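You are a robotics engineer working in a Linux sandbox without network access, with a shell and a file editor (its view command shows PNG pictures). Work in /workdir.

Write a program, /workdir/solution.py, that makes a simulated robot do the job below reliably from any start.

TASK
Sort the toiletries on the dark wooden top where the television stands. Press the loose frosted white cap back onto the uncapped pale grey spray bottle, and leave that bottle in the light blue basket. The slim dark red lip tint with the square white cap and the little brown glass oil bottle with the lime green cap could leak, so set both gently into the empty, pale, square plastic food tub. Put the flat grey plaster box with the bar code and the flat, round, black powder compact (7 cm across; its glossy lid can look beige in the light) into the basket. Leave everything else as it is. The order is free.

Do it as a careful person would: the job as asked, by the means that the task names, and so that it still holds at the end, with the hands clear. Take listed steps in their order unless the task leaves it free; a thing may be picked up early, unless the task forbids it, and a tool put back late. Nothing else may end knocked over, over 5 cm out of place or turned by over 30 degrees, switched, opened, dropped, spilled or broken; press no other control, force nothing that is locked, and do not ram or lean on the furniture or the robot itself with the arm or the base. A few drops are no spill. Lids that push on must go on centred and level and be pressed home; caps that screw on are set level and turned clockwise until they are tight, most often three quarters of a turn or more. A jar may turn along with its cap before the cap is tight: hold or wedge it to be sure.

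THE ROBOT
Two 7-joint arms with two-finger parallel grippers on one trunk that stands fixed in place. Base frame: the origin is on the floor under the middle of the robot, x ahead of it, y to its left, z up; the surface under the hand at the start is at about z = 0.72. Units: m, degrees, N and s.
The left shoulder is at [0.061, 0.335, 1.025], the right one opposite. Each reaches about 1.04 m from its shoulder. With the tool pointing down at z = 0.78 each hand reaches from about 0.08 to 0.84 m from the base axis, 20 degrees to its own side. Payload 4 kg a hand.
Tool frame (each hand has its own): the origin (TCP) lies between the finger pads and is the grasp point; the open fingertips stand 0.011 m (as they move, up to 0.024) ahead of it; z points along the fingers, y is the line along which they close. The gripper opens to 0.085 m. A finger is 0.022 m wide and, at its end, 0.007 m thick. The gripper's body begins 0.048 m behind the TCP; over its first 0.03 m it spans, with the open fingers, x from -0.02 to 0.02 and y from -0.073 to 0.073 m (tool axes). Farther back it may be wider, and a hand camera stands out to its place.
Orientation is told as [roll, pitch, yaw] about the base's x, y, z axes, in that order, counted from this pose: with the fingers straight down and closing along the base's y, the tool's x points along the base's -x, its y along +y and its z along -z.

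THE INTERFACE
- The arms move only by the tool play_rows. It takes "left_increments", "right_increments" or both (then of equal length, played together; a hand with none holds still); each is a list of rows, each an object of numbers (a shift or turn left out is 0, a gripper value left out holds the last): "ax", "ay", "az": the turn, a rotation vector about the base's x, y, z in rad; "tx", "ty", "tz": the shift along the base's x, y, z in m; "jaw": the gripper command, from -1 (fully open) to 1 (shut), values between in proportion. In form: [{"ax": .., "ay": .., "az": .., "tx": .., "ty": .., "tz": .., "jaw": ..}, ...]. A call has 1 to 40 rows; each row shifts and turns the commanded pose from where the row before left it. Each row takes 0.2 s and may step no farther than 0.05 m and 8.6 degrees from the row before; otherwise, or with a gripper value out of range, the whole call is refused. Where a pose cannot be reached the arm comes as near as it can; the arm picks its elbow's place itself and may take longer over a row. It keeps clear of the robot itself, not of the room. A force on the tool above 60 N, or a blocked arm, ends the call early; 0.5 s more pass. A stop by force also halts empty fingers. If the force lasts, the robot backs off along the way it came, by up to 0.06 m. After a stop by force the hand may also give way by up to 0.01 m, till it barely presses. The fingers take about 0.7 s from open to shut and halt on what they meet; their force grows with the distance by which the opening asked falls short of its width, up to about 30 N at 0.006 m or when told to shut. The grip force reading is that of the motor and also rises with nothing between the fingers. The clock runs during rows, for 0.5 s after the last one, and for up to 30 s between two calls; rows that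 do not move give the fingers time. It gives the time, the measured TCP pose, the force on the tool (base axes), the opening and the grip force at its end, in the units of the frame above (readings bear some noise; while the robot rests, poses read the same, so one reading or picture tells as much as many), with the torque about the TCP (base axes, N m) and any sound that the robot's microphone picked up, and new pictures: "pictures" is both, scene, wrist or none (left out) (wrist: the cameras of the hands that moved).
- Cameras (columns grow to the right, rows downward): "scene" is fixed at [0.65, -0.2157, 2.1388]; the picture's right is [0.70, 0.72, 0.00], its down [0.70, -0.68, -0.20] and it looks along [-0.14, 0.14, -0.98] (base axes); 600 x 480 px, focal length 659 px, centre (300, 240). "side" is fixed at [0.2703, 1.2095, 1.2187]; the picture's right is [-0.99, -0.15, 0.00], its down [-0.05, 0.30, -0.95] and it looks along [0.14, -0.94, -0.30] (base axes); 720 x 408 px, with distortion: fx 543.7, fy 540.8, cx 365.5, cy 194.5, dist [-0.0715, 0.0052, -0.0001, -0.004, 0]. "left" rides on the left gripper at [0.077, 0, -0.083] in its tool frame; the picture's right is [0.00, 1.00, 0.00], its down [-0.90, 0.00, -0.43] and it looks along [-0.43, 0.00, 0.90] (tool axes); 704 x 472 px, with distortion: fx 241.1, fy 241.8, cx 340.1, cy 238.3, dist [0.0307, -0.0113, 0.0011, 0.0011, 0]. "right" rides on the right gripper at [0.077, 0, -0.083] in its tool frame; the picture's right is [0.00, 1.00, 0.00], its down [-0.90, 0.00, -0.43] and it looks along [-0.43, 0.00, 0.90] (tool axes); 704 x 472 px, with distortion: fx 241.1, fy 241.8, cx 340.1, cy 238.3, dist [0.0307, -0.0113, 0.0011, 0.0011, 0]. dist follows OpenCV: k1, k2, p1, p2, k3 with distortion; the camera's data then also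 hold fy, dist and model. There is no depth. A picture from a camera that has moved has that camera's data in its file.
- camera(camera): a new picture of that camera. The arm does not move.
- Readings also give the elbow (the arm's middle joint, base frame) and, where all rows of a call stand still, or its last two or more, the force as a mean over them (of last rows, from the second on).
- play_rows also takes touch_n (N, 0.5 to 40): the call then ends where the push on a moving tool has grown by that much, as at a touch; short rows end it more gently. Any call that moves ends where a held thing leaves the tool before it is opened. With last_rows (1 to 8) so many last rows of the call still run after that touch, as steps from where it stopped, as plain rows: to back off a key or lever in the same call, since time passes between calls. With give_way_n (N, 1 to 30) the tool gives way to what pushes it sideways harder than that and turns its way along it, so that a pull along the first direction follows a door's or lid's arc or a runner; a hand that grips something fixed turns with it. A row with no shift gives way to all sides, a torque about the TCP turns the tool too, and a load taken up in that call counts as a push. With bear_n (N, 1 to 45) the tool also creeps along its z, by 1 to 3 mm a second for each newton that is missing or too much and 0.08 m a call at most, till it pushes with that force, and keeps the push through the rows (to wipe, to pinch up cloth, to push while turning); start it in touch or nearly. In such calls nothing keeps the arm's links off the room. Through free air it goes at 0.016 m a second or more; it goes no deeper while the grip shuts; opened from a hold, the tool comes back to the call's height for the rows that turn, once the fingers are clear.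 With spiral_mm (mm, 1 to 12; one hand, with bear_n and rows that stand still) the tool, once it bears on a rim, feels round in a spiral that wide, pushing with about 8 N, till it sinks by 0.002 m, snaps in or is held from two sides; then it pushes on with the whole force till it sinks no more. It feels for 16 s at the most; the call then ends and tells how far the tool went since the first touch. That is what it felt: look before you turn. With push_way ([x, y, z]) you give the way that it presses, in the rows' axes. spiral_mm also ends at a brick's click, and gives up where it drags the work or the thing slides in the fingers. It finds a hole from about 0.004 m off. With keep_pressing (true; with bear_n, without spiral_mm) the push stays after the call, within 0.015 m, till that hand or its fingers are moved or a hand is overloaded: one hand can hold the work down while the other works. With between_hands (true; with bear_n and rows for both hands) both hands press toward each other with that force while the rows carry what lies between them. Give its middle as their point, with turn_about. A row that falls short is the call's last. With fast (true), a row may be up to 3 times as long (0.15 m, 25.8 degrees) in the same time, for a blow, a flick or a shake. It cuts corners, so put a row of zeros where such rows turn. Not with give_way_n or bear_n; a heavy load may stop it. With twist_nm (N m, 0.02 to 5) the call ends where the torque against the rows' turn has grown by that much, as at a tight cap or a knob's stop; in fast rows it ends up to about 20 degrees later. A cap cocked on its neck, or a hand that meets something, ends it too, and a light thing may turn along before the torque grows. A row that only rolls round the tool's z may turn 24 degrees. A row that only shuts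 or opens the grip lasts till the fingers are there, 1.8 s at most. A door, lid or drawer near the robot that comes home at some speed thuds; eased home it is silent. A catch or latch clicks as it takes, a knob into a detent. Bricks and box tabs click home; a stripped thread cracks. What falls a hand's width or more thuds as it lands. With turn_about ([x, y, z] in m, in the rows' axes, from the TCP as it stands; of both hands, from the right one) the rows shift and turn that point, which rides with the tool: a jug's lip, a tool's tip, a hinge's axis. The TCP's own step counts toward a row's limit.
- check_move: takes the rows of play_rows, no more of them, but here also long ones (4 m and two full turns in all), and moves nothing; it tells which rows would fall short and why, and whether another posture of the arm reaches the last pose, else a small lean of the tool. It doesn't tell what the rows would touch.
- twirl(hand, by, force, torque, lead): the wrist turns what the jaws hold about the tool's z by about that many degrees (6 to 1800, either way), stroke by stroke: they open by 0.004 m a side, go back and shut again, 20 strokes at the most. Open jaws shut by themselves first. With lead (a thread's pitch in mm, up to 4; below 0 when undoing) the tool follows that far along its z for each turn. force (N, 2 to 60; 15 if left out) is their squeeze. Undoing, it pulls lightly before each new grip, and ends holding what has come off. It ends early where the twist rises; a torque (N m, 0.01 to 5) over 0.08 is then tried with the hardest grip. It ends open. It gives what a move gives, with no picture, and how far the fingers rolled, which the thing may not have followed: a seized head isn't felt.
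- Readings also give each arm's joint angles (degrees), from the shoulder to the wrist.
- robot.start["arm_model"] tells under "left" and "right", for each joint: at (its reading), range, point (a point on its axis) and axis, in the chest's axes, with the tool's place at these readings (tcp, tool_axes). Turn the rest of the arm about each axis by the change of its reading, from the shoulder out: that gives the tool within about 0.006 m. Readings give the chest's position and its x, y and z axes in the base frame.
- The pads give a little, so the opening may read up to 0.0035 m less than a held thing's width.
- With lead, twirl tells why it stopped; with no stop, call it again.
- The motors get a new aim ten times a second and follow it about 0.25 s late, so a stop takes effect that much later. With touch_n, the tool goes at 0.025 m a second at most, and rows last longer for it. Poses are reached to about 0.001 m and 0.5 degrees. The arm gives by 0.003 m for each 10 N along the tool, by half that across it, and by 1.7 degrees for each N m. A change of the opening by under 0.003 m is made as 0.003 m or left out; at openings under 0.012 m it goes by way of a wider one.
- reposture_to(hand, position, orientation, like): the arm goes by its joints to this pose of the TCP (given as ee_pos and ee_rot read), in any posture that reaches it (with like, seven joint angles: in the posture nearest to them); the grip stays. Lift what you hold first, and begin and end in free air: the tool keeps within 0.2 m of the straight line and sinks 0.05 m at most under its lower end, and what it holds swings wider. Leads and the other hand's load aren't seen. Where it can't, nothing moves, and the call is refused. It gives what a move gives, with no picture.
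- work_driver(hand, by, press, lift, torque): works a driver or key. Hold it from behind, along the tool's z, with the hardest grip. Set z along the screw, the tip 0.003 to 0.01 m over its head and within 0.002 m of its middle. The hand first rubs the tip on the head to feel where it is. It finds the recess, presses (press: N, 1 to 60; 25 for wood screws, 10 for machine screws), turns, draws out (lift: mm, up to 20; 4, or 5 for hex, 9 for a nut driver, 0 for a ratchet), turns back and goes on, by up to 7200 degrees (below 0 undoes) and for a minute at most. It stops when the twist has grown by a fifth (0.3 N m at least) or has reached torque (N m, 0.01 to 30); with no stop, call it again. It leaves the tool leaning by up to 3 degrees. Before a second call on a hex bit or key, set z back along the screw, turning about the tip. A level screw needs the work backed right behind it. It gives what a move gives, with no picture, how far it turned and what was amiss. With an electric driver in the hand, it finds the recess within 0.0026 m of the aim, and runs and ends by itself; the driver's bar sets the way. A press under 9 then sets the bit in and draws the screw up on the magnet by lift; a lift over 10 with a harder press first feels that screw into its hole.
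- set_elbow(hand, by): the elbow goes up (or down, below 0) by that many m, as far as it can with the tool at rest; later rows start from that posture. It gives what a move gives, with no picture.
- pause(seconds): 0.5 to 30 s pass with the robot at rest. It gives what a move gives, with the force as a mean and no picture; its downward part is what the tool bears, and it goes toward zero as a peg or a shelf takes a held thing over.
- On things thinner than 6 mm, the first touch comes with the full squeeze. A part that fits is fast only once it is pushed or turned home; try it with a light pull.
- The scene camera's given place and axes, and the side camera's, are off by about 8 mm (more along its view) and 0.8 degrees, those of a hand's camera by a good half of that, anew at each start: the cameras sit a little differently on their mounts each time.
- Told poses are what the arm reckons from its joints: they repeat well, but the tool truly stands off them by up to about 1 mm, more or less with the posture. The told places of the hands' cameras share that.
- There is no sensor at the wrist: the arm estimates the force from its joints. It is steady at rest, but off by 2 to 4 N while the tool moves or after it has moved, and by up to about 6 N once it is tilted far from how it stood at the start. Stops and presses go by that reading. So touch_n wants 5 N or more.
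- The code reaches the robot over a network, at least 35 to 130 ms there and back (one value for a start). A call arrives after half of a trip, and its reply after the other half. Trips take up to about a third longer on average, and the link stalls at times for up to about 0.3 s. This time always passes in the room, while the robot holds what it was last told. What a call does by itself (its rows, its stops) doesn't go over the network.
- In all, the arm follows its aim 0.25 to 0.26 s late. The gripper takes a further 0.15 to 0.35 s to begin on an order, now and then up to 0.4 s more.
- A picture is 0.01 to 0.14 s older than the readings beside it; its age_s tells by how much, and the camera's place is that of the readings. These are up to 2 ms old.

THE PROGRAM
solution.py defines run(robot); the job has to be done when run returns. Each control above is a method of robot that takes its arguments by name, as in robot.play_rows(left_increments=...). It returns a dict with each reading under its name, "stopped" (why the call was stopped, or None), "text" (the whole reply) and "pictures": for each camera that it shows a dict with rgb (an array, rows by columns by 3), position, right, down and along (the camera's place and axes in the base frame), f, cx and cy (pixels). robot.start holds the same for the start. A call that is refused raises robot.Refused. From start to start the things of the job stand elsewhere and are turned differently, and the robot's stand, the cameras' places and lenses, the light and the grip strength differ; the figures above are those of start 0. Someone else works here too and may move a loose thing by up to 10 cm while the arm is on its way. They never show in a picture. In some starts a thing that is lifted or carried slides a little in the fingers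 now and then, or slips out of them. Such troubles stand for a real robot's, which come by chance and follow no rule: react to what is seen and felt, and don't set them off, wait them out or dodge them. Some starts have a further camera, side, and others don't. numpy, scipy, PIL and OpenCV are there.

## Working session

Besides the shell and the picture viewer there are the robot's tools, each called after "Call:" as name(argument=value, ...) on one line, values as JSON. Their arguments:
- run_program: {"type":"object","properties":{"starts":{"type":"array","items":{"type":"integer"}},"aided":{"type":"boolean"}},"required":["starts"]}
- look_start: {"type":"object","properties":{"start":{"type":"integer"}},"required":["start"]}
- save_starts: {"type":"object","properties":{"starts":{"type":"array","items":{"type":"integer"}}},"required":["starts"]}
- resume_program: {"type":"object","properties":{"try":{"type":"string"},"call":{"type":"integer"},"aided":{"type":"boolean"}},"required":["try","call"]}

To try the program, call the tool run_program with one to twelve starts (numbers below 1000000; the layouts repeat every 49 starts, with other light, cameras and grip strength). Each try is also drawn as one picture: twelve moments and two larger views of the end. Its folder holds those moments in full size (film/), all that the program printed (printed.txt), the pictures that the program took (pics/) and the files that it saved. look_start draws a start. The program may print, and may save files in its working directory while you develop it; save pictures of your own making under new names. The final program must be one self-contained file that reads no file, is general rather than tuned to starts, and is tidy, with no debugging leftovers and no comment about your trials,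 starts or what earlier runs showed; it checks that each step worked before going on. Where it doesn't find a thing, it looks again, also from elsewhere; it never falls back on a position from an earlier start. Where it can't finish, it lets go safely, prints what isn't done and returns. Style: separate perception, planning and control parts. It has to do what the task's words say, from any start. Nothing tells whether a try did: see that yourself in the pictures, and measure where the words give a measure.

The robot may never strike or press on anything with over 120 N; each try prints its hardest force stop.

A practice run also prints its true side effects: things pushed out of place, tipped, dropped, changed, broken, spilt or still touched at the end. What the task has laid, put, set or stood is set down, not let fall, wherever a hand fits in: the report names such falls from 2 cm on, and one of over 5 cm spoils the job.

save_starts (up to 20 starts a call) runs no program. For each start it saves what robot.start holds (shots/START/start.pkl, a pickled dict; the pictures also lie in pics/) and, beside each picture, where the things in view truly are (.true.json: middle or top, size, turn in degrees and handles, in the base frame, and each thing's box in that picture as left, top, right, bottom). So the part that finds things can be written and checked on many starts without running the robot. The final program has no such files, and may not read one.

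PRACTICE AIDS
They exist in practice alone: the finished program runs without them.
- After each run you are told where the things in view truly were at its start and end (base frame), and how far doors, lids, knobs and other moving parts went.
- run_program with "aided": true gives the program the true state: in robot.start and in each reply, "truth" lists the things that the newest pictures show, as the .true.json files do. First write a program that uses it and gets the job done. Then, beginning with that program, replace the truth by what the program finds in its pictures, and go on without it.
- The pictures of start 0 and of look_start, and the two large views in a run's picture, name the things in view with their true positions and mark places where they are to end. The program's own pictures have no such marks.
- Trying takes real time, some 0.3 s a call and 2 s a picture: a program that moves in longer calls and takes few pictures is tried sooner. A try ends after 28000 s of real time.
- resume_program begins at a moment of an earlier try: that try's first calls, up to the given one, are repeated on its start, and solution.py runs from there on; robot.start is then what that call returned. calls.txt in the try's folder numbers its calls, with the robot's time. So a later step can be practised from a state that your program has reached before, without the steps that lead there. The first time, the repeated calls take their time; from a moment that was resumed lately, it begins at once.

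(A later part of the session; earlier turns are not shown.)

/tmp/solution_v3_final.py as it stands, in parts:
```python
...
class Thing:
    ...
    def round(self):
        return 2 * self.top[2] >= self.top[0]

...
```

Call:
resume_program(try="046_start70041", call=206, aided=true)

```text
start 70041: the program ran to its end; ended at 211 s after 2 calls; force stops 0; side effects: none; picture: runs/047_start70041/film.png
truly, at the start (base frame, m): face mist bottle middle [0.623, -0.056, 0.779], turned -15.0 degrees; food box middle [0.914, 0.25, 0.745], turned 17.0 degrees; hair oil bottle middle [0.905, 0.113, 0.755], turned -135.0 degrees; powder compact middle [0.805, 0.146, 0.725], turned -81.0 degrees; plastic basket middle [0.667, 0.016, 0.774], turned -148.0 degrees; plaster box middle [0.432, -0.165, 0.729], turned -85.0 degrees; face mist bottle button middle [0.623, -0.056, 0.848], slid to -0.0 (shut 0.0, open 0.005); television middle [0.715, -0.241, 0.925], turned -135.0 degrees; day cream tube middle [0.603, 0.029, 0.78], turned 116.0 degrees; body scrub tube middle [0.607, -0.012, 0.782], turned 144.0 degrees; pill box lid middle [0.477, -0.16, 0.732], turned to -0.0 degrees (shut 0.0, open 105.0); face wash tube middle [0.631, 0.048, 0.782], turned 95.0 degrees; pill box middle [0.478, -0.161, 0.724], turned -157.0 degrees; face mist bottle cap middle [0.587, -0.148, 0.738], turned -135.0 degrees; lip tint cap middle [0.71, 0.098, 0.803], turned -110.0 degrees; paper slip middle [0.523, -0.122, 0.72], its own corners [[0.533, -0.072, 0.72], [0.476, -0.138, 0.72], [0.513, -0.171, 0.72], [0.571, -0.105, 0.72]], 100% lying open
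truly, at the end (base frame, m): face mist bottle middle [0.624, -0.056, 0.779], turned -15.0 degrees; lip tint middle [0.693, 0.089, 0.738], turned -72.0 degrees; food box middle [0.914, 0.25, 0.745], turned 17.0 degrees; hair oil bottle middle [0.931, 0.242, 0.758], turned -112.0 degrees; powder compact middle [0.805, 0.146, 0.725], turned -81.0 degrees; plastic basket middle [0.667, 0.016, 0.774], turned -148.0 degrees; plaster box middle [0.432, -0.165, 0.729], turned -85.0 degrees; baby shoe middle [0.728, 0.033, 0.774]; face wash tube middle [0.628, 0.043, 0.783], turned 104.0 degrees; baby shoe middle [0.68, -0.001, 0.774]; face mist bottle button middle [0.624, -0.056, 0.848], slid to -0.0 (shut 0.0, open 0.005); lip tint cap middle [0.651, 0.075, 0.748], turned -72.0 degrees; face mist bottle cap middle [0.624, -0.056, 0.843], turned 130.0 degrees; day cream tube middle [0.603, 0.029, 0.78], turned 116.0 degrees; soap box middle [0.722, 0.037, 0.74], turned -58.0 degrees; body scrub tube middle [0.607, -0.012, 0.782], turned 144.0 degrees
truly, parts that move: face mist bottle button slides from 0 (shut) to 5 (open) mm: -0 at the start, -0 to -0 on the way, -0 at the end; pill box lid turns from 0 (shut) to 105 (open) degrees: -0 at the start, -0 to -0 on the way, -0 at the end; earbud case lid turns from 0 (shut) to 105 (open) degrees: -0 at the start, -0 to -0 on the way, -0 at the end; powder compact lid turns from 0 (shut) to 110 (open) degrees: -0 at the start, -0 to -0 on the way, -0 at the end; television power button slides from 0 (shut) to 2 (open) mm: -0 at the start, -0 to -0 on the way, -0 at the end; floss box lid turns from 0 (shut) to 105 (open) degrees: -0 at the start, -0 to -0 on the way, -0 at the end
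time_s: 209.6
left_ee_pos: [0.4206, 0.3303, 1.0254]
left_ee_rot: [0.3, 0.2, 179.7]
left_ft_force: [-0.5, 0.1, -0.6]
left_moment: [-0.15, 0.18, 0.14]
left_opening: 0.0297
left_finger_force: 0.0
left_joint angles: [-12.4, 9.3, -13.9, 100.6, 2.0, 70.2, -1.6]
left_elbow: [0.124, 0.3498, 1.4401]
right_ee_pos: [0.7068, 0.0864, 0.9182]
right_ee_rot: [-0.3, 37.6, -110.3]
right_ft_force: [0.6, -0.5, -1.7]
right_moment: [0.2, 0.16, 0.19]
right_opening: 0.0099
right_finger_force: 0.0
right_joint angles: [19.9, 53.4, -5.4, 57.9, -32.0, 46.8, 65.4]
right_elbow: [0.379, -0.22, 1.2761]
right joints allow a turn about the tool's z of: [250.0, -150.0]
chest position: [0.0, 0.0, 1.0247]
chest axes: [[1.0, 0.0, 0.0], [0.0, 1.0, 0.0], [0.0, 0.0, 1.0]]
stopped in row 5 (right hand): the held thing left the tool; the commanded pose is now the measured one
time_s: 211.2
left_ee_pos: [0.4206, 0.3303, 1.0254]
left_ee_rot: [0.3, 0.2, 179.7]
left_ft_force: [-0.4, 0.1, -0.6]
left_mean force: [-0.39, 0.14, -0.63]
left_moment: [-0.16, 0.21, 0.13]
left_opening: 0.0297
left_finger_force: 0.0
left_joint angles: [-12.4, 9.3, -13.9, 100.6, 2.0, 70.2, -1.6]
left_elbow: [0.124, 0.3498, 1.4401]
right_ee_pos: [0.7068, 0.0864, 0.9182]
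right_ee_rot: [-0.4, 37.6, -110.3]
right_ft_force: [0.5, -0.6, -1.5]
right_mean force: [0.52, -0.51, -1.54]
right_moment: [0.18, 0.17, 0.18]
right_opening: 0.0099
right_finger_force: 0.1
right_joint angles: [19.9, 53.4, -5.4, 57.8, -32.0, 46.9, 65.4]
right_elbow: [0.379, -0.22, 1.2761]
chest position: [0.0, 0.0, 1.0247]
chest axes: [[1.0, 0.0, 0.0], [0.0, 1.0, 0.0], [0.0, 0.0, 1.0]]
```

```bash
cd /workdir; cat dev/exp_slip.py | head -40; cat > solution.py <<'E'
import numpy as np
def run(robot):
    def show(r):
        c = robot.camera(camera='right')
        t = {x['name']: x for x in c.get('truth', [])}
        cap = t.get('lip tint cap')
        print(r['time_s'], r['right_ee_pos'], r['right_opening'], r['right_finger_force'], r['right_ft_force'], r.get('stopped'),
              cap and (np.round((np.array(cap['centre']) - r['right_ee_pos']) * 1000, 1).tolist(), cap.get('tilt'), cap.get('size')))
    show(robot.start)
    for i in range(16):
        show(robot.play_rows(right_increments=[{'tz': 0.01}]))
E
```

```text
_rng=[None]; _left={}
_play0=Arm.play
def _state(name):
    t=_truth.get(_NAMES[name] if name!='lip tint' else 'lip tint'); return t and (t['centre'],t.get('yaw'),t.get('tilt'))
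def _play(s,rows,**o):
    t=s.hold and s.hold.thing
    if _rng[0] is None:
        _rng[0]=np.random.default_rng(int(1e6*abs(s.robot.start['pictures']['scene']['position'][0]))%100000+SEED)
        _left.update({t:int(_rng[0].integers(2,14)) for t in INJECT})
    if t in _left and not o and 'jaw' not in rows[0]:
        if _left[t]<len(rows):
            j=_left.pop(t); rows=[dict(r) for r in rows[:j+3]]; rows[j]['jaw']=jaw_command(s.hold.width+0.005)
            s.reply=s.call('play_rows',**{s.side+'_increments':rows}); _p('INJECT',t.name,np.round(s.load.p,3))
            s.call('pause',seconds=0.6)
            return _play0(s,[{'jaw':jaw_command(s.hold.tight)}])
        _left[t]-=len(rows)
    return _play0(s,rows,**o)
Arm.play=_play
_wrap(Workplace,'survey',lambda s,r,w:_p('SURVEY#%d'%_npic[0],[(t.name,_state(t.name),t in s.room.things) for t in s.handled]))
```

Call:
resume_program(try="046_start70041", call=204, aided=true)

```text
start 70041: the program ran to its end; ended at 221 s after 33 calls; force stops 0; side effects: lip tint/cap is still touched; picture: runs/048_start70041/film.png
truly, at the start (base frame, m): face mist bottle middle [0.623, -0.056, 0.779], turned -15.0 degrees; food box middle [0.914, 0.25, 0.745], turned 17.0 degrees; hair oil bottle middle [0.905, 0.113, 0.755], turned -135.0 degrees; powder compact middle [0.805, 0.146, 0.725], turned -81.0 degrees; plastic basket middle [0.667, 0.016, 0.774], turned -148.0 degrees; plaster box middle [0.432, -0.165, 0.729], turned -85.0 degrees; face mist bottle button middle [0.623, -0.056, 0.848], slid to -0.0 (shut 0.0, open 0.005); television middle [0.715, -0.241, 0.925], turned -135.0 degrees; day cream tube middle [0.603, 0.029, 0.78], turned 116.0 degrees; body scrub tube middle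 [0.607, -0.012, 0.782], turned 144.0 degrees; pill box lid middle [0.477, -0.16, 0.732], turned to -0.0 degrees (shut 0.0, open 105.0); face wash tube middle [0.631, 0.048, 0.782], turned 95.0 degrees; pill box middle [0.478, -0.161, 0.724], turned -157.0 degrees; face mist bottle cap middle [0.587, -0.148, 0.738], turned -135.0 degrees; lip tint cap middle [0.71, 0.098, 0.803], turned -110.0 degrees; paper slip middle [0.523, -0.122, 0.72], its own corners [[0.533, -0.072, 0.72], [0.476, -0.138, 0.72], [0.513, -0.171, 0.72], [0.571, -0.105, 0.72]], 100% lying open
truly, at the end (base frame, m): face mist bottle middle [0.624, -0.056, 0.779], turned -15.0 degrees; food box middle [0.914, 0.25, 0.745], turned 17.0 degrees; hair oil bottle middle [0.931, 0.242, 0.758], turned -112.0 degrees; powder compact middle [0.805, 0.146, 0.725], turned -81.0 degrees; plastic basket middle [0.667, 0.016, 0.774], turned -148.0 degrees; plaster box middle [0.432, -0.165, 0.729], turned -85.0 degrees; lip tint cap middle [0.711, 0.098, 0.955], turned -110.0 degrees; face mist bottle button middle [0.624, -0.056, 0.848], slid to -0.0 (shut 0.0, open 0.005); face mist bottle cap middle [0.624, -0.056, 0.843], turned 130.0 degrees; baby shoe middle [0.728, 0.033, 0.774]; face wash tube middle [0.631, 0.048, 0.782], turned 95.0 degrees; baby shoe middle [0.68, -0.001, 0.774]; day cream tube middle [0.603, 0.029, 0.78], turned 116.0 degrees; body scrub tube middle [0.607, -0.012, 0.782], turned 144.0 degrees; soap box middle [0.722, 0.037, 0.74], turned -58.0 degrees; cotton pad box middle [0.844, 0.006, 0.775], turned -135.0 degrees
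truly, parts that move: face mist bottle button slides from 0 (shut) to 5 (open) mm: -0 at the start, -0 to -0 on the way, -0 at the end; pill box lid turns from 0 (shut) to 105 (open) degrees: -0 at the start, -0 to -0 on the way, -0 at the end; earbud case lid turns from 0 (shut) to 105 (open) degrees: -0 at the start, -0 to -0 on the way, -0 at the end; powder compact lid turns from 0 (shut) to 110 (open) degrees: -0 at the start, -0 to -0 on the way, -0 at the end; television power button slides from 0 (shut) to 2 (open) mm: -0 at the start, -0 to -0 on the way, -0 at the end; floss box lid turns from 0 (shut) to 105 (open) degrees: -0 at the start, -0 to -0 on the way, -0 at the end
207.4 [0.7064, 0.0862, 0.8308] 0.018 27.2 [0.1, -0.5, 0.0] None ([3.6, 11.8, -27.8], 0, [0.018, 0.018, 0.042])
208.3 [0.7055, 0.0864, 0.8403] 0.018 27.1 [2.2, 0.4, -1.7] None ([3.5, 11.6, -28.3], 0, [0.018, 0.018, 0.042])
209.1 [0.7061, 0.0866, 0.8504] 0.018 27.0 [1.3, -0.6, -2.1] None ([3.9, 11.4, -28.4], 0, [0.018, 0.018, 0.042])
210.0 [0.7059, 0.0865, 0.861] 0.018 26.8 [-0.8, -0.6, -1.9] None ([4.1, 11.5, -28.0], 0, [0.018, 0.018, 0.042])
210.8 [0.7059, 0.0864, 0.8699] 0.018 26.9 [-0.3, 0.7, -2.9] None ([4.1, 11.6, -27.9], 0, [0.018, 0.018, 0.042])
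211.6 [0.7062, 0.0872, 0.881] 0.018 26.9 [0.0, -1.1, -1.9] None ([3.8, 11.8, -28.0], 0, [0.018, 0.018, 0.042])
212.6 [0.7062, 0.0861, 0.8909] 0.018 27.1 [1.0, -1.5, -1.5] None ([3.8, 10.9, -27.9], 0, [0.018, 0.018, 0.042])
213.4 [0.706, 0.0863, 0.9003] 0.018 27.8 [1.0, 1.1, -3.1] None ([4.0, 11.7, -28.3], 0, [0.018, 0.018, 0.042])
214.2 [0.7063, 0.0871, 0.9106] 0.018 0.1 [1.2, -0.3, -3.4] None ([3.7, 10.9, -28.6], 0, [0.018, 0.018, 0.042])
215.1 [0.7056, 0.0871, 0.9201] 0.018 27.6 [-0.1, 1.2, -2.4] None ([4.4, 10.9, -35.1], 0, [0.018, 0.018, 0.042])
215.9 [0.7062, 0.0867, 0.9305] 0.018 27.3 [-0.4, 0.9, -0.6] None ([3.8, 11.3, -35.5], 0, [0.018, 0.018, 0.042])
216.7 [0.706, 0.0867, 0.9404] 0.018 27.0 [1.1, 0.3, -1.6] None ([4.0, 11.3, -35.4], 0, [0.018, 0.018, 0.042])
217.5 [0.7059, 0.087, 0.9505] 0.018 26.9 [0.1, 0.4, -1.0] None ([4.1, 11.0, -35.5], 0, [0.018, 0.018, 0.042])
218.3 [0.7068, 0.0862, 0.9609] 0.018 27.3 [0.1, -1.4, -1.6] None ([4.2, 11.8, -35.9], 0, [0.018, 0.018, 0.042])
219.2 [0.7061, 0.0865, 0.9703] 0.018 27.5 [-0.5, 1.2, -2.8] None ([3.9, 11.5, -35.3], 0, [0.018, 0.018, 0.042])
220.0 [0.7062, 0.0865, 0.9807] 0.018 27.5 [2.5, 1.4, -1.3] None ([3.8, 11.5, -35.7], 0, [0.018, 0.018, 0.042])
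220.8 [0.7069, 0.0862, 0.9901] 0.018 27.6 [-0.4, -0.4, -2.4] None ([3.1, 11.8, -35.1], 0, [0.018, 0.018, 0.042])
```

```bash
cd /workdir; cat src/c_planning.py
```

```text
# ======================================================================================
# Planning: reach, clearance and paths
# ======================================================================================

SHOULDERS = {"left": np.array([0.06, 0.33, 1.025]), "right": np.array([0.06, -0.33, 1.025])}
UPPER_ARM, FOREARM, WRIST_TO_TCP = 0.4208, 0.3143, 0.3095
FULL_REACH = 0.732      # the farthest that the wrist is ever sent from the shoulder
HEADINGS = np.arange(0.0, 360.0, 10.0)
PATH_STEP, PATH_TURN = 0.01, 2.0


def nearest_side(sides, point):
    return min(sides, key=lambda side: level_distance(SHOULDERS[side], point))


def tool_axes(heading, lean):
    """Fingers down with the camera toward `heading`, then the tips swung that way by `lean`."""
    heading, lean = np.broadcast_arrays(heading, np.radians(lean))
    ahead, cos, sin = way(heading), np.cos(lean)[..., None], np.sin(lean)[..., None]
    x, z = cos * ahead + sin * UP, sin * ahead - cos * UP
    return np.stack([x, np.cross(z, x), z], -1)


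def posture(side, tool):
    """With the elbow up: the wrist's distance from the shoulder, its three angles and the elbow."""
    fingers = tool.R[..., 2]
    to_wrist = tool.p - WRIST_TO_TCP * fingers - SHOULDERS[side]
    reach, out = np.linalg.norm(to_wrist, axis=-1), unit(to_wrist)
    hinge = unit(np.cross(UP, out))
    cos = np.clip((UPPER_ARM ** 2 + reach ** 2 - FOREARM ** 2) / (2 * UPPER_ARM * reach), -1, 1)[..., None]
    elbow = UPPER_ARM * (cos * out + np.sqrt(1 - cos ** 2) * np.cross(out, hinge))
    forearm = unit(to_wrist - elbow)
    wrist_hinge = unit(np.cross(forearm, fingers))
    bend = np.degrees(np.arccos(np.clip(np.sum(forearm * fingers, -1), -1, 1)))
    return (reach, signed_angle(hinge, wrist_hinge, forearm), bend,
            signed_angle(-wrist_hinge, tool.R[..., 1], fingers), elbow + SHOULDERS[side])


def strain(side, tool):
    """About 0 in an easy posture, growing toward the joints' ends, infinite beyond them."""
    reach, twist, bend, roll, _ = posture(side, tool)
    twist, roll = np.abs(twist), np.abs(roll)
    cost = (ramp(reach, 0.64, 0.72) ** 2 + 2 * ramp(reach, 0.42, 0.3) ** 2 + 2 * ramp(bend, 45, 15) ** 2
            + ramp(bend, 85, 110) ** 2 + ramp(twist, 20, 75) ** 2 + 2 * ramp(roll, 80, 160) ** 2)
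    possible = (reach > 0.3) & (reach < 0.722) & (bend > 15) & (bend < 110) & (twist < 75) & (roll < 160)
    return np.where(possible, cost, np.inf)


def working_strain(side, tools, lift=0.07):
    """The strain at these poses and above them, and the cost of a flat hand and of being in the other arm's way."""
    from_other = np.linalg.norm((tools.p - SHOULDERS[other_side(side)])[..., :2], axis=-1)
    steepness = -tools.R[..., 2, 2]
    flatness = np.where(steepness > 0.35, 4 * ramp(steepness, 0.7, 0.35), np.inf)
    return (np.maximum(strain(side, tools), strain(side, tools.shifted(lift * UP))) + flatness
            + 4 * ramp(from_other, 0.48, 0.3))


@lru_cache(None)
def hand_balls(opening):
    """Centres and radii of balls, in the tool frame, that stand for the hand and its camera.

    The gap between the fingers counts too, for what gets in there is caught along with the load.
    """
    gap = product((-0.011, 0.0, 0.011), (-opening / 4, opening / 4), np.linspace(fingertip(opening) - 0.02, -0.045, 6))
    balls = [(*point, 0.0) for point in gap]
    for half, corners in hand_links(opening):
        for a, b in zip(corners, corners[1:] + corners[:1]):
            n = int(np.ceil(np.hypot(a[0] - b[0], a[1] - b[1]) / 0.011))
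            balls += [(x, *c, 0.0) for c in np.linspace(a, b, n, endpoint=False) for x in (-half, 0, half)]
    balls += [(0.0, 0.0, z, 0.047) for z in np.arange(-0.115, -0.34, -0.035)]
    balls += [(0.082, 0.0, -0.095, 0.032), (0.05, 0.0, -0.125, 0.03), (0.065, 0.0, -0.175, 0.04)]
    return np.array(balls)[:, :3], np.array(balls)[:, 3]


def load_points(thing):
    """Points round a thing from its foot to its top, in its own frame."""
    ring = np.vstack([outline(*thing.footprint, 0.008)[0], np.zeros(3)])
    return np.vstack([ring + z * UP for z in np.linspace(0, thing.height, 2 + int(thing.height / 0.02))])


def highest(thing, pose):
    return pose.apply(load_points(thing))[:, 2].max()


def focus(thing, pose):
    """The point of a thing that pictures are aimed at."""
    return pose.p + thing.height * pose.R[:, 2] * (1.0 if pose.upright else 0.5)


def outside_from_above(thing, pose, points):
    """How far points lie outside the patch that a thing covers, whether it stands or has toppled."""
    offsets, leaning = (points - pose.p) * [1, 1, 0], pose.R[:, 2] * [1, 1, 0]
    along = np.clip(offsets @ leaning / max(leaning @ leaning, 1e-6), 0, thing.height)
    return outside(thing, (offsets - along[..., None] * leaning) @ about_z(pose.yaw))


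def distance_to(thing, pose, points):
    """Signed distance to a thing and the space it stands over; of a container, only the wall counts."""
    local = (points - pose.p) @ pose.R
    across = outside(thing, local)
    above = np.maximum(local[..., 2] - thing.height, -local[..., 2] - 0.3 * pose.R[2, 2])
    if thing.rim:
        across = np.maximum(across, WALL_SLOPE * np.minimum(above, 0) - thing.rim - across)
    return np.hypot(np.maximum(across, 0), np.maximum(above, 0)) + np.minimum(np.maximum(across, above), 0)


def distance_field(solid):
    """For a stack of level slices: how many cells each cell lies from the nearest solid one."""
    within = np.array([cv2.distanceTransform(np.uint8(~part), cv2.DIST_L2, cv2.DIST_MASK_PRECISE) for part in solid])
    within = np.minimum(within, 1000) ** 2
    squares = within.copy()
    for apart in range(1, len(solid)):
        np.minimum(squares[apart:], within[:-apart] + apart ** 2, out=squares[apart:])
        np.minimum(squares[:-apart], within[apart:] + apart ** 2, out=squares[:-apart])
    return np.sqrt(squares, out=squares)


class Room:
    """What is known of the room: the top's edge, the things of the job and the relief of the rest.

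    Until there is a relief, only the space high above the front of the top counts as free.
    """

    def __init__(self, edge):
        self.edge = edge
        self.things = {}
        self.grid = self.relief = self.distances = self.bare = None

    def depth(self, points):
        return (points - self.edge.p) @ self.edge.R[:, 0]

    def along(self, points):
        return (points - self.edge.p) @ self.edge.R[:, 1]

    def strip(self, middle, span, depth, cell):
        """A grid from just before the edge to this depth, and `span` to both sides of `middle`."""
        corner = Pose(np.array([-0.045, middle - span, 0.0]), np.eye(3))
        return Grid(self.edge @ corner, (round((depth + 0.045) / cell), round(2 * span / cell)), cell)

    def set_relief(self, grid, relief, wall, bare):
        """Keep the relief, with the wall and without the things of the job, and where the wood is bare."""
        places = grid.places(TOP)
        relief = np.where(self.depth(places) > -0.02, relief, TOP)
        taken_out = np.zeros(grid.shape, bool)
        for thing, pose in self.things.items():
            across = outside_from_above(thing, pose, places)
            own = (across < (0.008 if pose.upright else 0.02)) & (relief < highest(thing, pose) + 0.015)
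            taken_out |= own & (across > -thing.rim - 0.009) if thing.rim else own
        relief[taken_out] = TOP
        relief = np.where(ndimage.maximum_filter(taken_out, 7), ndimage.grey_opening(relief, 3), relief)
        parts, _ = ndimage.label(relief > TOP + 0.02, np.ones((3, 3)))
        relief[(parts > 0) & (np.bincount(parts.ravel())[parts] < 20)] = TOP
        relief[np.arange(grid.shape[0])[:, None] >= wall] = np.inf
        levels = np.arange(TOP, TOP + 0.25, grid.cell)
        solid = (relief > levels[:, None, None] - grid.cell / 2) & (relief > TOP + 0.0075)
        self.grid, self.relief = grid, relief
        self.bare = grid.cell * ndimage.distance_transform_edt(ndimage.median_filter(bare | taken_out, 5))
        self.distances = grid.cell * np.where(solid, 0.5 - distance_field(~solid), distance_field(solid) - 0.5)

    def after(self, move):
        """The room as it will be when this move has been made."""
        later = copy(self)
        later.things = {**self.things, move.hold.thing: move.end}
        return later

    def foot_height(self, point):
        """The height of the floor that a thing at this point stands on."""
        return TOP + FLOOR * any(self.contains(container, point) for container in (BASKET, TUB))

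    def contains(self, container, point):
        pose = self.things.get(container)
        return pose is not None and outside(container, (point - pose.p) @ pose.R) < 0

    def at(self, cells, points):
        return ndimage.map_coordinates(cells, np.moveaxis(self.grid.index(points), -1, 0), order=0, mode="nearest")

    def bare_radius(self, points):
        """How far round these points the top is plain wood."""
        return self.at(self.bare, points)

    def surface(self, points):
        """The height of whatever lies under these points, the containers aside."""
        heights = self.at(self.relief, points)
        for thing, pose in self.things.items():
            if not thing.rim:
                covered = outside_from_above(thing, pose, points) < 0.004
                heights = np.where(covered, np.maximum(heights, highest(thing, pose)), heights)
        return heights

    def gaps(self, points, ignore=()):
        """The distance of each point from everything but the bare top."""
        if self.distances is None:
            return np.minimum(0.2 - self.depth(points), points[..., 2] - TOP - 0.14)
        cells = [(points[..., 2] - TOP) / self.grid.cell, *np.moveaxis(self.grid.index(points), -1, 0)]
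        gaps = ndimage.map_coordinates(self.distances, cells, order=1, mode="nearest")
        flat = points.reshape(-1, 3)
        low, high = flat.min(0), flat.max(0)
        for thing, pose in self.things.items():
            near = np.linalg.norm(np.clip(pose.p, low, high) - pose.p) < thing.height + thing.footprint[0] / 2 + 0.04
            if near and thing not in ignore:
                gaps = np.minimum(gaps, distance_to(thing, pose, points))
        return gaps

    def hand_gaps(self, tools, opening, ignore=()):
        """The least distance of the fingers, and of the rest of the hand, from the room."""
        centres, radii = hand_balls(round(opening, 3))
        points = tools.apply(centres)
        gaps = self.gaps(points, ignore) - radii
        gaps[points[..., 2] - radii < TOP + 0.001] = -1.0
        fingers = centres[:, 2] > -0.035
        return gaps[..., fingers].min(-1), gaps[..., ~fingers].min(-1)

    def clearance(self, tools, opening, hold):
        """The least distance of the hand, and of what it holds, from the room."""
        ignore = (hold.thing,) if hold else ()
        gap = np.minimum(*self.hand_gaps(tools, opening, ignore))
        if hold:
            load = (tools @ hold.pose).apply(load_points(hold.thing))
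            gap = np.minimum(gap, np.minimum(self.gaps(load, ignore), load[..., 2] - TOP).min(-1))
        return gap

    def crowding(self, tools, opening, ignore=()):
        """0 where the hand has plenty of room, growing as it gets tight, infinite where it would touch."""
        fingers, body = self.hand_gaps(tools, opening, ignore)
        cost = 3 * ramp(fingers, 0.014, 0.0) ** 2 + 4 * ramp(body, 0.025, 0.0) ** 2
        return np.where((fingers > 0.0005) & (body > 0.003), cost, np.inf)


def cheapest(costs, extra, limit=np.inf):
    """The index and total of the least cost + extra(indices), asking `extra` as seldom as can be."""
    order, best = np.argsort(costs), None
    for i in range(0, len(order), 48):
        batch = order[i:i + 48][costs[order[i:i + 48]] < limit]
        if not len(batch):
            break
        totals = costs[batch] + extra(batch)
        if totals.min() < limit:
            best, limit = batch[totals.argmin()], totals.min()
    return best, limit


def straight(side, start, end, roll=None):
    """Poses in small steps from start to end, turning the way that keeps the wrist in its range."""
    swing_axis = np.cross(start.R[:, 2], end.R[:, 2])
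    swing = unit(swing_axis) * np.arctan2(np.linalg.norm(swing_axis), start.R[:, 2] @ end.R[:, 2])
    turn = signed_angle(Rotation.from_rotvec(swing).apply(start.R[:, 1]), end.R[:, 1], end.R[:, 2])
    if roll is None:
        roll = posture(side, start)[3]
    if abs(turn) > 5:
        turn += 360 * np.round((posture(side, end)[3] - roll - turn) / 360)
    n = int(max(1, np.ceil(np.linalg.norm(end.p - start.p) / PATH_STEP),
                np.ceil(np.hypot(turn, np.degrees(np.linalg.norm(swing))) / PATH_TURN)))
    part = np.arange(1, n + 1)[:, None] / n
    turns = Rotation.from_rotvec(part * swing) * Rotation.from_rotvec(part * start.R[:, 2] * np.radians(turn))
    return Pose(start.p + part * (end.p - start.p), turns.as_matrix() @ start.R)


def taut(heights):
    """The lowest curve over these heights that has no dips."""
    hull = [0]
    for i in range(1, len(heights)):
        while len(hull) > 1 and ((heights[hull[-1]] - heights[hull[-2]]) * (i - hull[-2])
                                 <= (heights[i] - heights[hull[-2]]) * (hull[-1] - hull[-2])):
            hull.pop()
        hull.append(i)
    return np.interp(np.arange(len(heights)), hull, heights[hull])


def plan_path(room, side, start, end, opening, roll=None, hold=None):
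    """Legs from start to end: straight up, across as low as is safe, and straight down."""
    line = straight(side, start, end, roll)
    line = Pose(np.vstack([start.p, line.p]), np.concatenate([start.R[None], line.R]))
    clearance = partial(room.clearance, opening=opening, hold=hold)
    if clearance(line[-1:])[0] < 0:
        raise OutOfReach(f"no room for the {side} hand")
    arch = np.sin(np.linspace(0, np.pi, len(line.p)))[:, None] ** 0.7 if len(line.p) > 2 else 0.0
    for margin, bulge in product((0.02, 0.012), (0.0, 0.03, 0.06, 0.1, 0.15)):
        base = line.shifted(-bulge * np.nan_to_num(arch) * room.edge.R[:, 0])
        low, high = np.zeros(len(base.p)), np.maximum(TOP + 0.33 - base.p[:, 2], 0)
        most = clearance(base.shifted(high[:, None] * UP))
        if most.min() < min(0.015, most[0], max(most[-1], 0.004)) - 0.001:
            continue
        wanted = np.minimum(margin, most - 0.001)
        high[clearance(base) >= wanted] = 0.0
        for _ in range(6):
            half = (low + high) / 2
            clear = clearance(base.shifted(half[:, None] * UP)) >= wanted
            low, high = np.where(clear, low, half), np.where(clear, half, high)
        across = base.shifted((taut(ndimage.maximum_filter1d(high, 3) + base.p[:, 2]) - base.p[:, 2])[:, None] * UP)
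        reach = posture(side, across)[0]
        if reach.min() > 0.26 and reach.max() < FULL_REACH:
            return straight(side, start, across[0]), refined(across), straight(side, across[-1], end)
< truncated lines 295-343 >
...le + np.arange(-span, span + 0.01, 0.06)
    places = room.edge.apply(np.column_stack([np.full(len(alongs), 0.08), alongs, np.zeros(len(alongs))]))
    distances = {side: np.linalg.norm(places - SHOULDERS[side], axis=1) for side in sides}
    nearest, stations = np.min(list(distances.values()), 0), {}
    for side in sides:
        count = np.count_nonzero(distances[side] == nearest)
        if count >= 3:
            own = np.sort(alongs[np.argsort(distances[side] - nearest, kind="stable")[:max(count, 6)]])
            stations[side] = own if abs(own[0] - middle) <= abs(own[-1] - middle) else own[::-1]
    return stations


def plan_survey_view(room, side, along, number):
    """One of a row of viewing poses that zigzags along the edge."""
    depth = (0.04, 0.13)[number % 2]
    place, target = room.edge.apply(np.array([[depth, along, TOP + 0.31], [0.11 + depth / 2, along, TOP]]))
    return plan_view(room, side, place, target, room.edge.yaw + (-35, 0, 35)[number % 3])


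def skeleton(side, tools):
    """Points along the arm, from the shoulder to the TCP and the camera."""
    joints = [np.broadcast_to(SHOULDERS[side], tools.p.shape), posture(side, tools)[4],
              tools.p - WRIST_TO_TCP * tools.R[..., 2], tools.p, (tools @ CAMERA_MOUNT).p]
    return np.concatenate([np.linspace(a, b, 6, axis=-2) for a, b in zip(joints, joints[1:])], -2)


def plan_parking(room, side, now, others):
    """Resting poses high over or before the top's edge, best first: away from the other arm while
    its tool goes from one of the poses `others` to the next."""
    bearings, radii = (a.ravel() for a in np.meshgrid(np.arange(-110.0, 111, 10), [0.24, 0.3, 0.36, 0.42]))
    tools = Pose(SHOULDERS[side] + radii[:, None] * way(bearings), tool_axes(bearings, 0.0))
    other = other_side(side)
    legs = zip(others, others[1:] + others[-1:])
    swept = [skeleton(other, straight(other, a, b)[::-4]).reshape(-1, 3) for a, b in legs]
    gap = cKDTree(np.vstack(swept)).query(skeleton(side, tools))[0].min(-1)
    depth, moved = room.depth(tools.p), np.linalg.norm(tools.p - now.p, axis=1)
    from_shoulder = np.linalg.norm((np.linspace(now.p, tools.p, 12) - SHOULDERS[side])[..., :2], axis=-1).min(0)
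    costs = 15 * ramp(gap, 0.28, 0.0) + 2 * ramp(depth, 0.0, 0.1) + 3 * np.abs(radii - 0.36) + moved + (moved > 0.03)
    off_trunk = (tools.p[:, 0] > 0.13) | (np.abs(tools.p[:, 1]) > 0.5)
    free = off_trunk & (from_shoulder > 0.2) & (depth < 0.09) & (room.clearance(tools, FULL_OPENING, None) > 0.03)
    return [tools[i] for i in np.argsort(costs) if free[i]]


# ======================================================================================
# Planning: where to take hold, and where to put things
# ======================================================================================

@dataclass(frozen=True)
class Hold:
    """How a thing sits in the fingers."""
    thing: Thing
    width: float
    pose: Pose          # the thing's frame in the tool's
    play: float         # room on either side between it and the open pads

    @property
    def wide(self):
        return min(self.width + 2 * self.play, FULL_OPENING)

    @property
    def tight(self):
        return self.width - self.thing.squeeze

    @property
    def loose(self):
        return self.width + 0.009

    def tool_at(self, thing_pose):
        return thing_pose @ self.pose.inverse()

    def found_at(self, tool, thing_pose):
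        """This hold with the thing at the place where it was seen; the fingers keep it square."""
        return replace(self, pose=Pose((tool.inverse() @ thing_pose).p, self.pose.R))

    @property
    def overlap(self):
        """How far the thing can slide down before it leaves the pads."""
        return self.thing.height - self.pose.inverse().apply(fingertip(self.width) * UP[None])[0, 2]

    def at_its_end(self, width):
        """This hold with the thing, now this wide between the pads, as far down as it can hang."""
        return replace(self, width=width, pose=self.pose.shifted(-self.overlap * self.pose.R[:, 2]))


@dataclass(frozen=True)
class Spots:
    """Places for the foot of a thing, each with its cost."""
    places: np.ndarray
    costs: np.ndarray
    on_bottle: bool = False
    yaw: float = None       # the turn of the thing that is best, if any
    lying: bool = False     # the thing is to lie on its side, with its middle at the place


@dataclass(frozen=True)
class Move:
    """How one arm is to take a thing and where it is to leave it."""
    side: str
    hold: Hold
    start: Pose         # the thing as it stands, with its frame turned to suit the hold
    end: Pose
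    final: bool = True  # False where the end is only a stop on the way to its goal


def holds_for(thing, play):
    """The ways to hold a standing thing from above, each with its cost."""
    sides = [(0.0, thing.footprint[1])]
    if thing.symmetry == 180:
        sides.append((90.0, thing.footprint[0]))
    leans = (0.0, 8.0, 16.0, 24.0, 31.0, 38.0, 45.0, -10.0, -20.0)
    offsets = (0.0,) if thing.round else (0.0, 0.004, -0.004)
    for (heading, width), lean, offset, (rank, height) in product(sides, leans, offsets, enumerate(thing.grips)):
        axes = tool_axes(heading, lean)
        pad_end = np.array([offset - 0.004 * np.clip(lean / 20, -1, 1), 0.0, fingertip(width)])
        lower_corner = 0.011 * abs(axes[2, 0]) + pad_end[0] * axes[2, 0]
        height = max(height, lower_corner + 0.0015)
        cost = 0.35 * rank + (lean / 30) ** 2 + 0.2 * (lean < 0) + 60 * abs(offset)
        yield Hold(thing, width, Pose(height * UP - axes @ pad_end, axes).inverse(), play), cost


def holds_across(thing, play):
    """The ways to hold a toppled thing from the side of it that is up, each with its cost."""
    width = thing.footprint[1]
    for camera, lean, (rank, height) in product((1, -1), np.arange(30.0, 140, 7.5), enumerate(thing.grips[:2])):
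        axes = tool_axes(90.0 - 90.0 * camera, camera * lean)
        pad_end = np.array([width / 2 - 0.002 - 0.011 * abs(axes[0, 0]), 0.0, height])
        yield Hold(thing, width, Pose(pad_end - fingertip(width) * axes[:, 2], axes).inverse(), play), 0.35 * rank


def turned(places, yaws):
    """Upright poses for every pair of place and yaw."""
    axes = np.array([about_z(yaw) for yaw in yaws])
    return Pose(np.repeat(places, len(yaws), 0), np.tile(axes, (len(places), 1, 1)))


def hook(side):
    """How the cap moves in its own frame, from over the collar's top, to slip over the collar.

    One side (1 or -1 along x) dips past the collar's edge and is drawn against it, which centres
    the cap; then the other side is let down.
    """
    keys = np.array([(0.003, 0.008, 14), (0.003, 0.0027, 14), (-0.002, 0.0027, 14),
                     (-0.002, -0.003, 0), (0.0, -0.004, 0)])
    steps = [np.linspace(a, b, 5)[[1, 2, 3, 4, 4]] for a, b in zip(keys, keys[1:])]
    along, up, tilt = np.vstack([keys[0], *steps]).T
    return Pose(np.column_stack([side * along, np.zeros(len(up)), up]),
                Rotation.from_euler("y", side * tilt[:, None], degrees=True).as_matrix())


def hook_costs(room, side, hold, seats):
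    """The cost of hooking the held cap on toward 1 and toward -1, for these poses of the seated cap."""
    tools = [hold.tool_at(seats.shifted((COLLAR - CAP_SEAT) * UP) @ hook(toward)[0]) for toward in (1, -1)]
    return [strain(side, tool) + room.crowding(tool, hold.width, (CAP, BOTTLE)) for tool in tools]


def plan_place(room, side, hold, spots, limit=np.inf):
    """The best pose to leave the held thing in, and its cost; no pose if there is none under the limit."""
    thing, poses = hold.thing, turned(spots.places, HEADINGS)
    costs = np.repeat(spots.costs, len(HEADINGS))
    if spots.yaw is not None:
        costs += 6 * (1 - poses.R[..., 0] @ way(spots.yaw))
    if spots.lying:
        poses = poses @ Pose(np.array([-thing.height, 0.0, thing.footprint[1]]) / 2, lying_axes(0.0, 0.0))
    tools = hold.tool_at(poses)

    def tightness(i):
        if spots.on_bottle:
            hooking = np.minimum(*hook_costs(room, side, hold, poses[i]))
            return room.crowding(tools[i], hold.loose, (CAP, BOTTLE)) + hooking
        fits = room.gaps(poses[i].shifted(0.008 * UP).apply(load_points(thing)), (thing,)).min(-1) > 0.002
        return np.where(fits, room.crowding(tools[i], hold.loose, (thing,)), np.inf)

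    best, cost = cheapest(costs + working_strain(side, tools), tightness, limit)
    return (None if best is None else poses[best]), cost


def plan_grasp(room, thing, spots, sides, play):
    """The move that best suits both taking the thing and placing it at one of these spots; None if none does."""
    pose = room.things[thing]
    poses = pose @ turned(np.zeros((1, 3)), HEADINGS if thing.round else np.arange(0, 360, thing.symmetry))
    holds = [*holds_for(thing, play), *(() if pose.upright else holds_across(thing, play))]
    lift = TOP + BASKET.height * room.contains(BASKET, pose.p) + 0.025 - pose.p[2]
    options = []
    for side, (hold, cost) in product(sides, holds):
        tools = hold.tool_at(poses)
        comes_out = posture(side, tools.shifted(lift * UP))[0] < FULL_REACH - 0.004
        best, cost = cheapest(np.where(comes_out, cost + working_strain(side, tools), np.inf),
                              lambda i: room.crowding(tools[i], hold.wide, (thing,)))
        if best is not None:
            options.append((cost, side, hold, poses[best]))
    move, least = None, np.inf
    for cost, side, hold, pose in sorted(options, key=lambda option: option[0]):
        place, place_cost = plan_place(room, side, hold, spots, least - cost)
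        if place is not None:
            move, least = Move(side, hold, pose, place), cost + place_cost
    return move


def tub_spots(room, thing):
    """The four quarters of the tub's floor, those far from what stands there first."""
    places = room.things[TUB].apply(0.019 * way(np.arange(45.0, 360, 90)) + FLOOR * UP)
    others = [room.things[t].p for t in (OIL, TINT) if t is not thing and t in room.things]
    return Spots(places, sum((10 * ramp(np.linalg.norm(places - p, axis=1), 0.034, 0.02) for p in others), np.zeros(4)))


def basket_spots(room, thing):
    """Low places in the basket where a flat thing is borne by what lies there, with no hole to slide into."""
    basket, radius = room.things[BASKET], max(thing.top[:2]) / 2
    x, y = np.meshgrid(np.arange(-0.084, 0.085, 0.004), np.arange(-0.052, 0.053, 0.004))
    local = np.column_stack([x.ravel(), y.ravel(), np.zeros(x.size)])
    local = local[outside(BASKET, local) < -thing.top[1] / 2 - BASKET.rim - 0.008]
    disc = np.vstack([r * way(np.arange(0.0, 360, 0.2 / r)) for r in np.arange(radius + 0.016, 0.002, -0.004)])
    places, heights = basket.apply(local), room.surface(basket.apply(local[:, None] + disc))
    under = np.linalg.norm(disc, axis=1) < radius + 0.001
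    places[:, 2] = np.maximum(np.percentile(heights[:, under], 99, axis=1), TOP + FLOOR)
    off_wall = outside(BASKET, local[:, None] + disc) < -BASKET.rim - 0.012
    holes = np.mean(off_wall * ramp(places[:, 2:] - heights, 0.04, 0.07), axis=1)
    sticks_out = ramp(places[:, 2] - TOP - BASKET.height, -0.004, 0.004)
    costs = 150 * (places[:, 2] - TOP) + 30 * holes + 20 * sticks_out
    order = np.argsort(costs)[:120]
    return Spots(places[order], costs[order] - costs.min())


def over_the_rim(container, pose):
    """How far above this pose a thing hangs clear of the container."""
    return max(TOP + container.height - pose.p[2], 0.0) + 0.028


def goal_spots(room, thing):
    """Where the job wants this thing."""
    if GOALS[thing] is BOTTLE:
        return Spots(room.things[BOTTLE].p[None] + CAP_SEAT * UP, np.zeros(1), on_bottle=True)
    return tub_spots(room, thing) if GOALS[thing] is TUB else basket_spots(room, thing)


def spare_spots(room, thing, near, failed, yaw=None, lying=False):
    """Places on the plain wood under or near a point, away from those that have failed."""
    origin, radius = at_height(near, TOP), (thing.height if lying else thing.footprint[0]) / 2
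    places = origin + np.vstack([np.zeros(3), *(r * way(np.arange(0.0, 360, 12)) for r in np.arange(0.02, 0.25, 0.02))])
    costs = 30 * np.linalg.norm(places - origin, axis=1) + 20 * ramp(room.bare_radius(places) - radius, 0.012, -0.008)
    costs[room.depth(places) < 0.02 + radius] = np.inf
    for i, place in enumerate(places):
        if room.foot_height(place) > TOP or any(level_distance(place, spot) < 0.05 for spot in failed):
            costs[i] = np.inf
    return Spots(places, costs, yaw=yaw, lying=lying)


def plan_direct(room, thing, sides, play):
    """A move right to the thing's goal; None if no one hold serves all the way."""
    return plan_grasp(room, thing, goal_spots(room, thing), sides, play)


def plan_stopover(room, thing, sides, play, lying=False):
    """A move to a place on the top from where the thing can be brought to its goal; None if there is none.

    A toppled thing that is to stay lying is turned with its top toward the arm: so it can be stood up best.
    """
    midway, failed = (room.things[thing].p + room.things[GOALS[thing]].p) / 2, []
    yaw = azimuth(SHOULDERS[nearest_side(sides, midway)] - midway) if lying else None
    onward = (plan_direct, plan_stopover) if lying else (plan_direct,)
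    for _ in range(6):
        move = plan_grasp(room, thing, spare_spots(room, thing, midway, failed, yaw, lying), sides, play)
        if move is None:
            break
        turns_well = lying and (move.end.R[:, 2] - move.start.R[:, 2]) @ way(yaw) > 0.5
        if turns_well or any(plan(room.after(move), thing, sides, thing.play) for plan in onward):
            return replace(move, final=False)
        failed.append(focus(thing, move.end))
    return None


def plan_move(room, thing, sides):
    """The next move of a thing toward its goal. Only where it is hemmed in are the fingers opened less than usual."""
    plans = [plan_direct, plan_stopover]
    if not room.things[thing].upright:
        plans.append(partial(plan_stopover, lying=True))
    for play, plan in product((thing.play, 0.0035), plans):
        if move := plan(room, thing, sides, play):
            return move
    raise Trouble(f"no way to take and place the {thing.name}")


def plan_press(room, sides, top):
    """The arm and pose in which shut fingertips rest on this point from above."""
    headings, leans = (a.ravel() for a in np.meshgrid(HEADINGS, [0.0, 6.0, 12.0]))
    axes = tool_axes(headings, leans)
    tools = Pose(top - fingertip(0.0) * axes[..., 2], axes)
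    options = [(cheapest(working_strain(side, tools) + leans / 3,
                         lambda i: room.crowding(tools[i], 0.0, (CAP, BOTTLE))), side) for side in sides]
    (best, _), side = min(options, key=lambda option: option[0][1])
    if best is None:
        raise Trouble("no way to press the cap")
    return side, tools[best]
```

```bash
cd /workdir; cp /tmp/solution_v3_final.py solution.py; grep -n -A75 "^class Thing" src/a_common.py; grep -n -A8 "def fingertip" src/*.py; cat dev/chain.py; cat dev/ed.py
```

```text
179:class Thing:
180-    """A thing as it stands; its frame lies in the middle of its foot, x along its length."""
181-    name: str
182-    top: tuple                          # length, width and corner radius of its top face
183-    height: float                       # of that face's outline
184-    looks: Callable[[Colours], float]   # 0 to 1: how well these colours fit
185-    rim: float = 0.0                    # for an open container, the width of its rim
186-    girth: float = 0.0                  # its diameter, where that exceeds the top's
187-    shoulder: float = 0.0               # the height at which that girth shows as an edge from above
188-    grips: tuple = ()                   # how high above its foot the pads may end, best first
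189-    play: float = 0.008                 # the usual room on either side between it and the open pads
190-    squeeze: float = 0.008              # by how much the opening asked falls short of its width
191-    parts: tuple = ()                   # how it looks from the side if it can topple, the most telling part first
192-
193-    @property
194-    def round(self):
195-        return 2 * self.top[2] >= self.top[0]
196-
197-    @property
198-    def symmetry(self):
199-        return 90 if self.top[0] == self.top[1] else 180
200-
201-    @property
202-    def footprint(self):
203-        return (self.girth, self.girth, self.girth / 2) if self.girth else self.top
204-
205-    def edges(self, gap):
206-        """Points on its outline as seen from above, in its own frame, and their normals."""
207-        insets = [0.0, self.rim] if self.rim > 0.004 else [0.0]
208-        rings = [self.ring(inset, gap) for inset in insets]
209-        if self.shoulder:
210-            points, normals = outline(*self.footprint, gap)
211-            rings.append((points + self.shoulder * UP, normals))
212-        return np.vstack([r[0] for r in rings]), np.vstack([r[1] for r in rings])
213-
214-    def ring(self, inset, gap):
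215-        length, width, corner = self.top
216-        points, normals = outline(length - 2 * inset, width - 2 * inset, max(corner - inset, 0.0), gap)
217-        return points + self.height * UP, normals
218-
219-
220-def outside(thing, local):
221-    """How far points, given in a thing's frame, lie outside its footprint."""
222-    length, width, corner = thing.footprint
223-    x, y = np.abs(local[..., 0]) - length / 2 + corner, np.abs(local[..., 1]) - width / 2 + corner
224-    return np.hypot(np.maximum(x, 0), np.maximum(y, 0)) + np.minimum(np.maximum(x, y), 0) - corner
225-
226-
227-def pale_blue(c):
228-    return ramp(c.blue - c.red, 0.03, 0.12) * ramp(c.blue - c.red, 0.9, 0.6) * ramp(c.light, -0.9, -0.5)
229-
230-
231-def neutral(c):
232-    return ramp(abs(c.red) + abs(c.blue), 0.45, 0.28)
233-
234-
235-def pale(c):
236-    return neutral(c) * ramp(c.light, -1.2, -0.7)
237-
238-
239-def plain_white(c):
240-    return neutral(c) * ramp(c.light, -0.9, -0.4) * ramp(c.spread, 0.5, 0.25) * ramp(c.contrast, 0.0, 0.2)
241-
242-
243-def dark_red(c):
244-    return ramp(c.red, 0.3, 0.6) * ramp(c.blue, -0.35, -0.15)
245-
246-
247-def labelled_glass(c):
248-    """Brown glass shows what lies under it, darker; its label is much brighter than that."""
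249-    return np.maximum(ramp(c.contrast, -0.1, -0.3), ramp(c.contrast, 0.3, 0.6) * ramp(c.blue, 0.15, 0.05))
250-
251-
252-def lime(c):
253-    return ramp(c.blue, -0.25, -0.45) * ramp(c.red, -0.5, -0.3) * ramp(c.red, 0.15, 0.05)
254-
src/a_common.py:119:def fingertip(opening):
src/a_common.py-120-    """How far the fingertips stand ahead of the TCP."""
src/a_common.py-121-    return float(np.interp(opening, [0.0, 0.02, 0.039, 0.047, 0.068, 0.085],
src/a_common.py-122-                           [0.024, 0.024, 0.0225, 0.021, 0.0167, 0.011]))
src/a_common.py-123-
src/a_common.py-124-
src/a_common.py-125-def hand_links(opening):
src/a_common.py-126-    """The fingers and the palm in the tool frame: (half width in x, corners in y and z)."""
src/a_common.py-127-    y, z = opening / 2, fingertip(opening)
--
src/b_perception.py:174:def fingertip_edges():
src/b_perception.py-175-    """Points on the silhouette of the fully open pads (tool frame), the edges' ways and normals."""
src/b_perception.py-176-    half, gap, tip = OPEN_PADS
src/b_perception.py-177-    rows = []
src/b_perception.py-178-    for s in (-1, 1):
src/b_perception.py-179-        rows += [((half, s * (gap + y), tip), (0, 1, 0), (0, 0, 1)) for y in np.linspace(0.002, 0.005, 8)]
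src/b_perception.py-180-        rows += [((x, s * gap, tip), (1, 0, 0), (0, -s, 0)) for x in np.linspace(-0.005, 0.008, 10)]
src/b_perception.py-181-        rows += [((-half, s * gap, tip - z), (0, 0, 1), (0, -s, 0)) for z in np.linspace(0.004, 0.018, 10)]
src/b_perception.py-182-    return np.moveaxis(np.array(rows), 1, 0)
--
src/b_perception.py:185:def fingertip_rays(views):
src/b_perception.py-186-    """Rays (camera frame) to the points of fingertip_edges, from pictures with open fingers."""
src/b_perception.py-187-    tips, ways, normals = fingertip_edges()
src/b_perception.py-188-    backlit = copy(views[0])
src/b_perception.py-189-    backlit.smooth = np.percentile([view.smooth for view in views], 85, axis=0).astype(np.float32)
src/b_perception.py-190-    backlit.pose, grey = CAMERA_MOUNT, tone(backlit.smooth.mean(2))
src/b_perception.py-191-    across, along = np.arange(-0.018, 0.0181, 0.001), np.arange(-0.024, 0.0241, 0.002)
src/b_perception.py-192-    shifts = np.array(list(product(across, across, along))) @ CAMERA_MOUNT.R.T
src/b_perception.py-193-
"""The chain of plans for every stand, with one measured room carried over."""
from dev.util import *
import sol_dev as S
def moved_room(base,Wb,s):
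    P,W=true_poses('x_start%d'%s); T=W@Wb.inverse(); r=copy(base)
    r.edge=T@base.edge; r.grid=Grid(T@base.grid.frame,base.grid.shape,base.grid.cell)
    r.things={t:T@p for t,p in base.things.items()}
    for t in (TUB,COMPACT):
        if P[t] is None: return None
        r.things[t]=P[t]
    return r
def glance(room,side,start,thing,distance,axes,opening,hold):
    target=room.things[thing].p+thing.height*UP
    for k,tool in enumerate(islice(plan_glances(room,side,axes,target,distance,opening,hold),8)):
        with suppress(OutOfReach):
            legs=plan_path(room,side,start,tool,opening,None,hold); return tool,posture(side,legs[1])[0].max()
    raise Trouble('no glance at '+thing.name)
def step(room,thing):
    m=plan_move(room,thing,HANDS); side,hold,pose,goal=m.side,m.hold,m.start,m.end
    room.things[thing]=pose; tool=hold.tool_at(pose)
    over=pose.p[2]+thing.height-tool.p[2]+fingertip(hold.wide)+0.012
    home=Pose(SHOULDERS[side]+[0.3,0,0],tool_axes(0.0,0.0))
    home=plan_parking(room,side,home,[Pose(SHOULDERS[other_side(side)]+[0.3,0,0],home.R)])[0]
    plan_path(room,side,home,tool.shifted((over+0.04)*UP),hold.wide)
    if not m.final:
        legs=plan_path(room,side,tool,hold.tool_at(goal).shifted(0.03*UP),hold.width,None,hold); room.things[thing]=goal
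        t=hold.tool_at(goal); t=Pose(at_height(t.p,goal.p[2]+thing.height+0.04),t.R); glance(room,side,t,thing,0.22,t.R,hold.loose,None)
        return 'STOP[%s%d/%.3f %s bare %.3f]'%(side[0],round(np.degrees(np.arcsin(tool.R[2,0]))),posture(side,legs[1])[0].max(),goal.p[:2].round(2),room.bare_radius(goal.p[None])[0])+step(room,thing)
    G=GOALS[thing]; place,_=plan_place(room,side,hold,goal_spots(room,thing))
    g,r1=glance(room,side,tool,G,0.13+G.top[0]/2,hold.tool_at(place).R,hold.width,hold) if thing is CAP else (tool,0)
    above=0.042 if thing is CAP else over_the_rim(G,place)
    legs=plan_path(room,side,g,hold.tool_at(place).shifted(above*UP),hold.width,None,hold)
    r2=posture(side,legs[1])[0].max()
    room.things[thing]=place; t=hold.tool_at(place); t=Pose(at_height(t.p,place.p[2]+thing.height+0.04),t.R)
    r3=posture(side,t)[0]
    if thing is CAP: plan_press(room,HANDS,place.p+CAP.height*UP)
    else: glance(room,side,t,thing if G is BASKET else G,0.22,t.R,hold.loose,None)
    return '%s%d/%.0f/%.0f'%(side[0],round(np.degrees(np.arcsin(tool.R[2,0]))),1000*max(r1,r2,r3),1000*hold.overlap)
def chain(room,order):
    out=[]
    for thing in order:
        keep=room.things[thing]
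        try: out.append(step(room,thing))
        except Trouble as t: out.append('!!%s: %s'%(thing.name,t)); room.things[thing]=keep
    return out
if __name__=='__main__':
    d=sys.argv[1]; w,V=replay(d); Wb=true_poses(d)[1]; del V
    order=[globals()[n] for n in sys.argv[2].split(',')]
    for s in (map(int,sys.argv[3:]) if sys.argv[3:] else range(49)):
        room=moved_room(w.room,Wb,s)
        if room is None: print(s,'no truth'); continue
        t0=time.time(); print(s,*chain(room,order),'%.0fs'%(time.time()-t0),flush=True)
def sub(f,a,b,n=1):
    s=open(f).read(); assert s.count(a)>=1,(f,a); open(f,'w').write(s.replace(a,b) if n==0 else s.replace(a,b,n))
def between(f,a,b,new):
    s=open(f).read(); i=s.index(a); j=s.index(b,i) if b else len(s); open(f,'w').write(s[:i]+new+s[j:])
A,B,C,D,J=['src/'+n+'.py' for n in ('a_common','b_perception','c_planning','d_control','e_job')]
```

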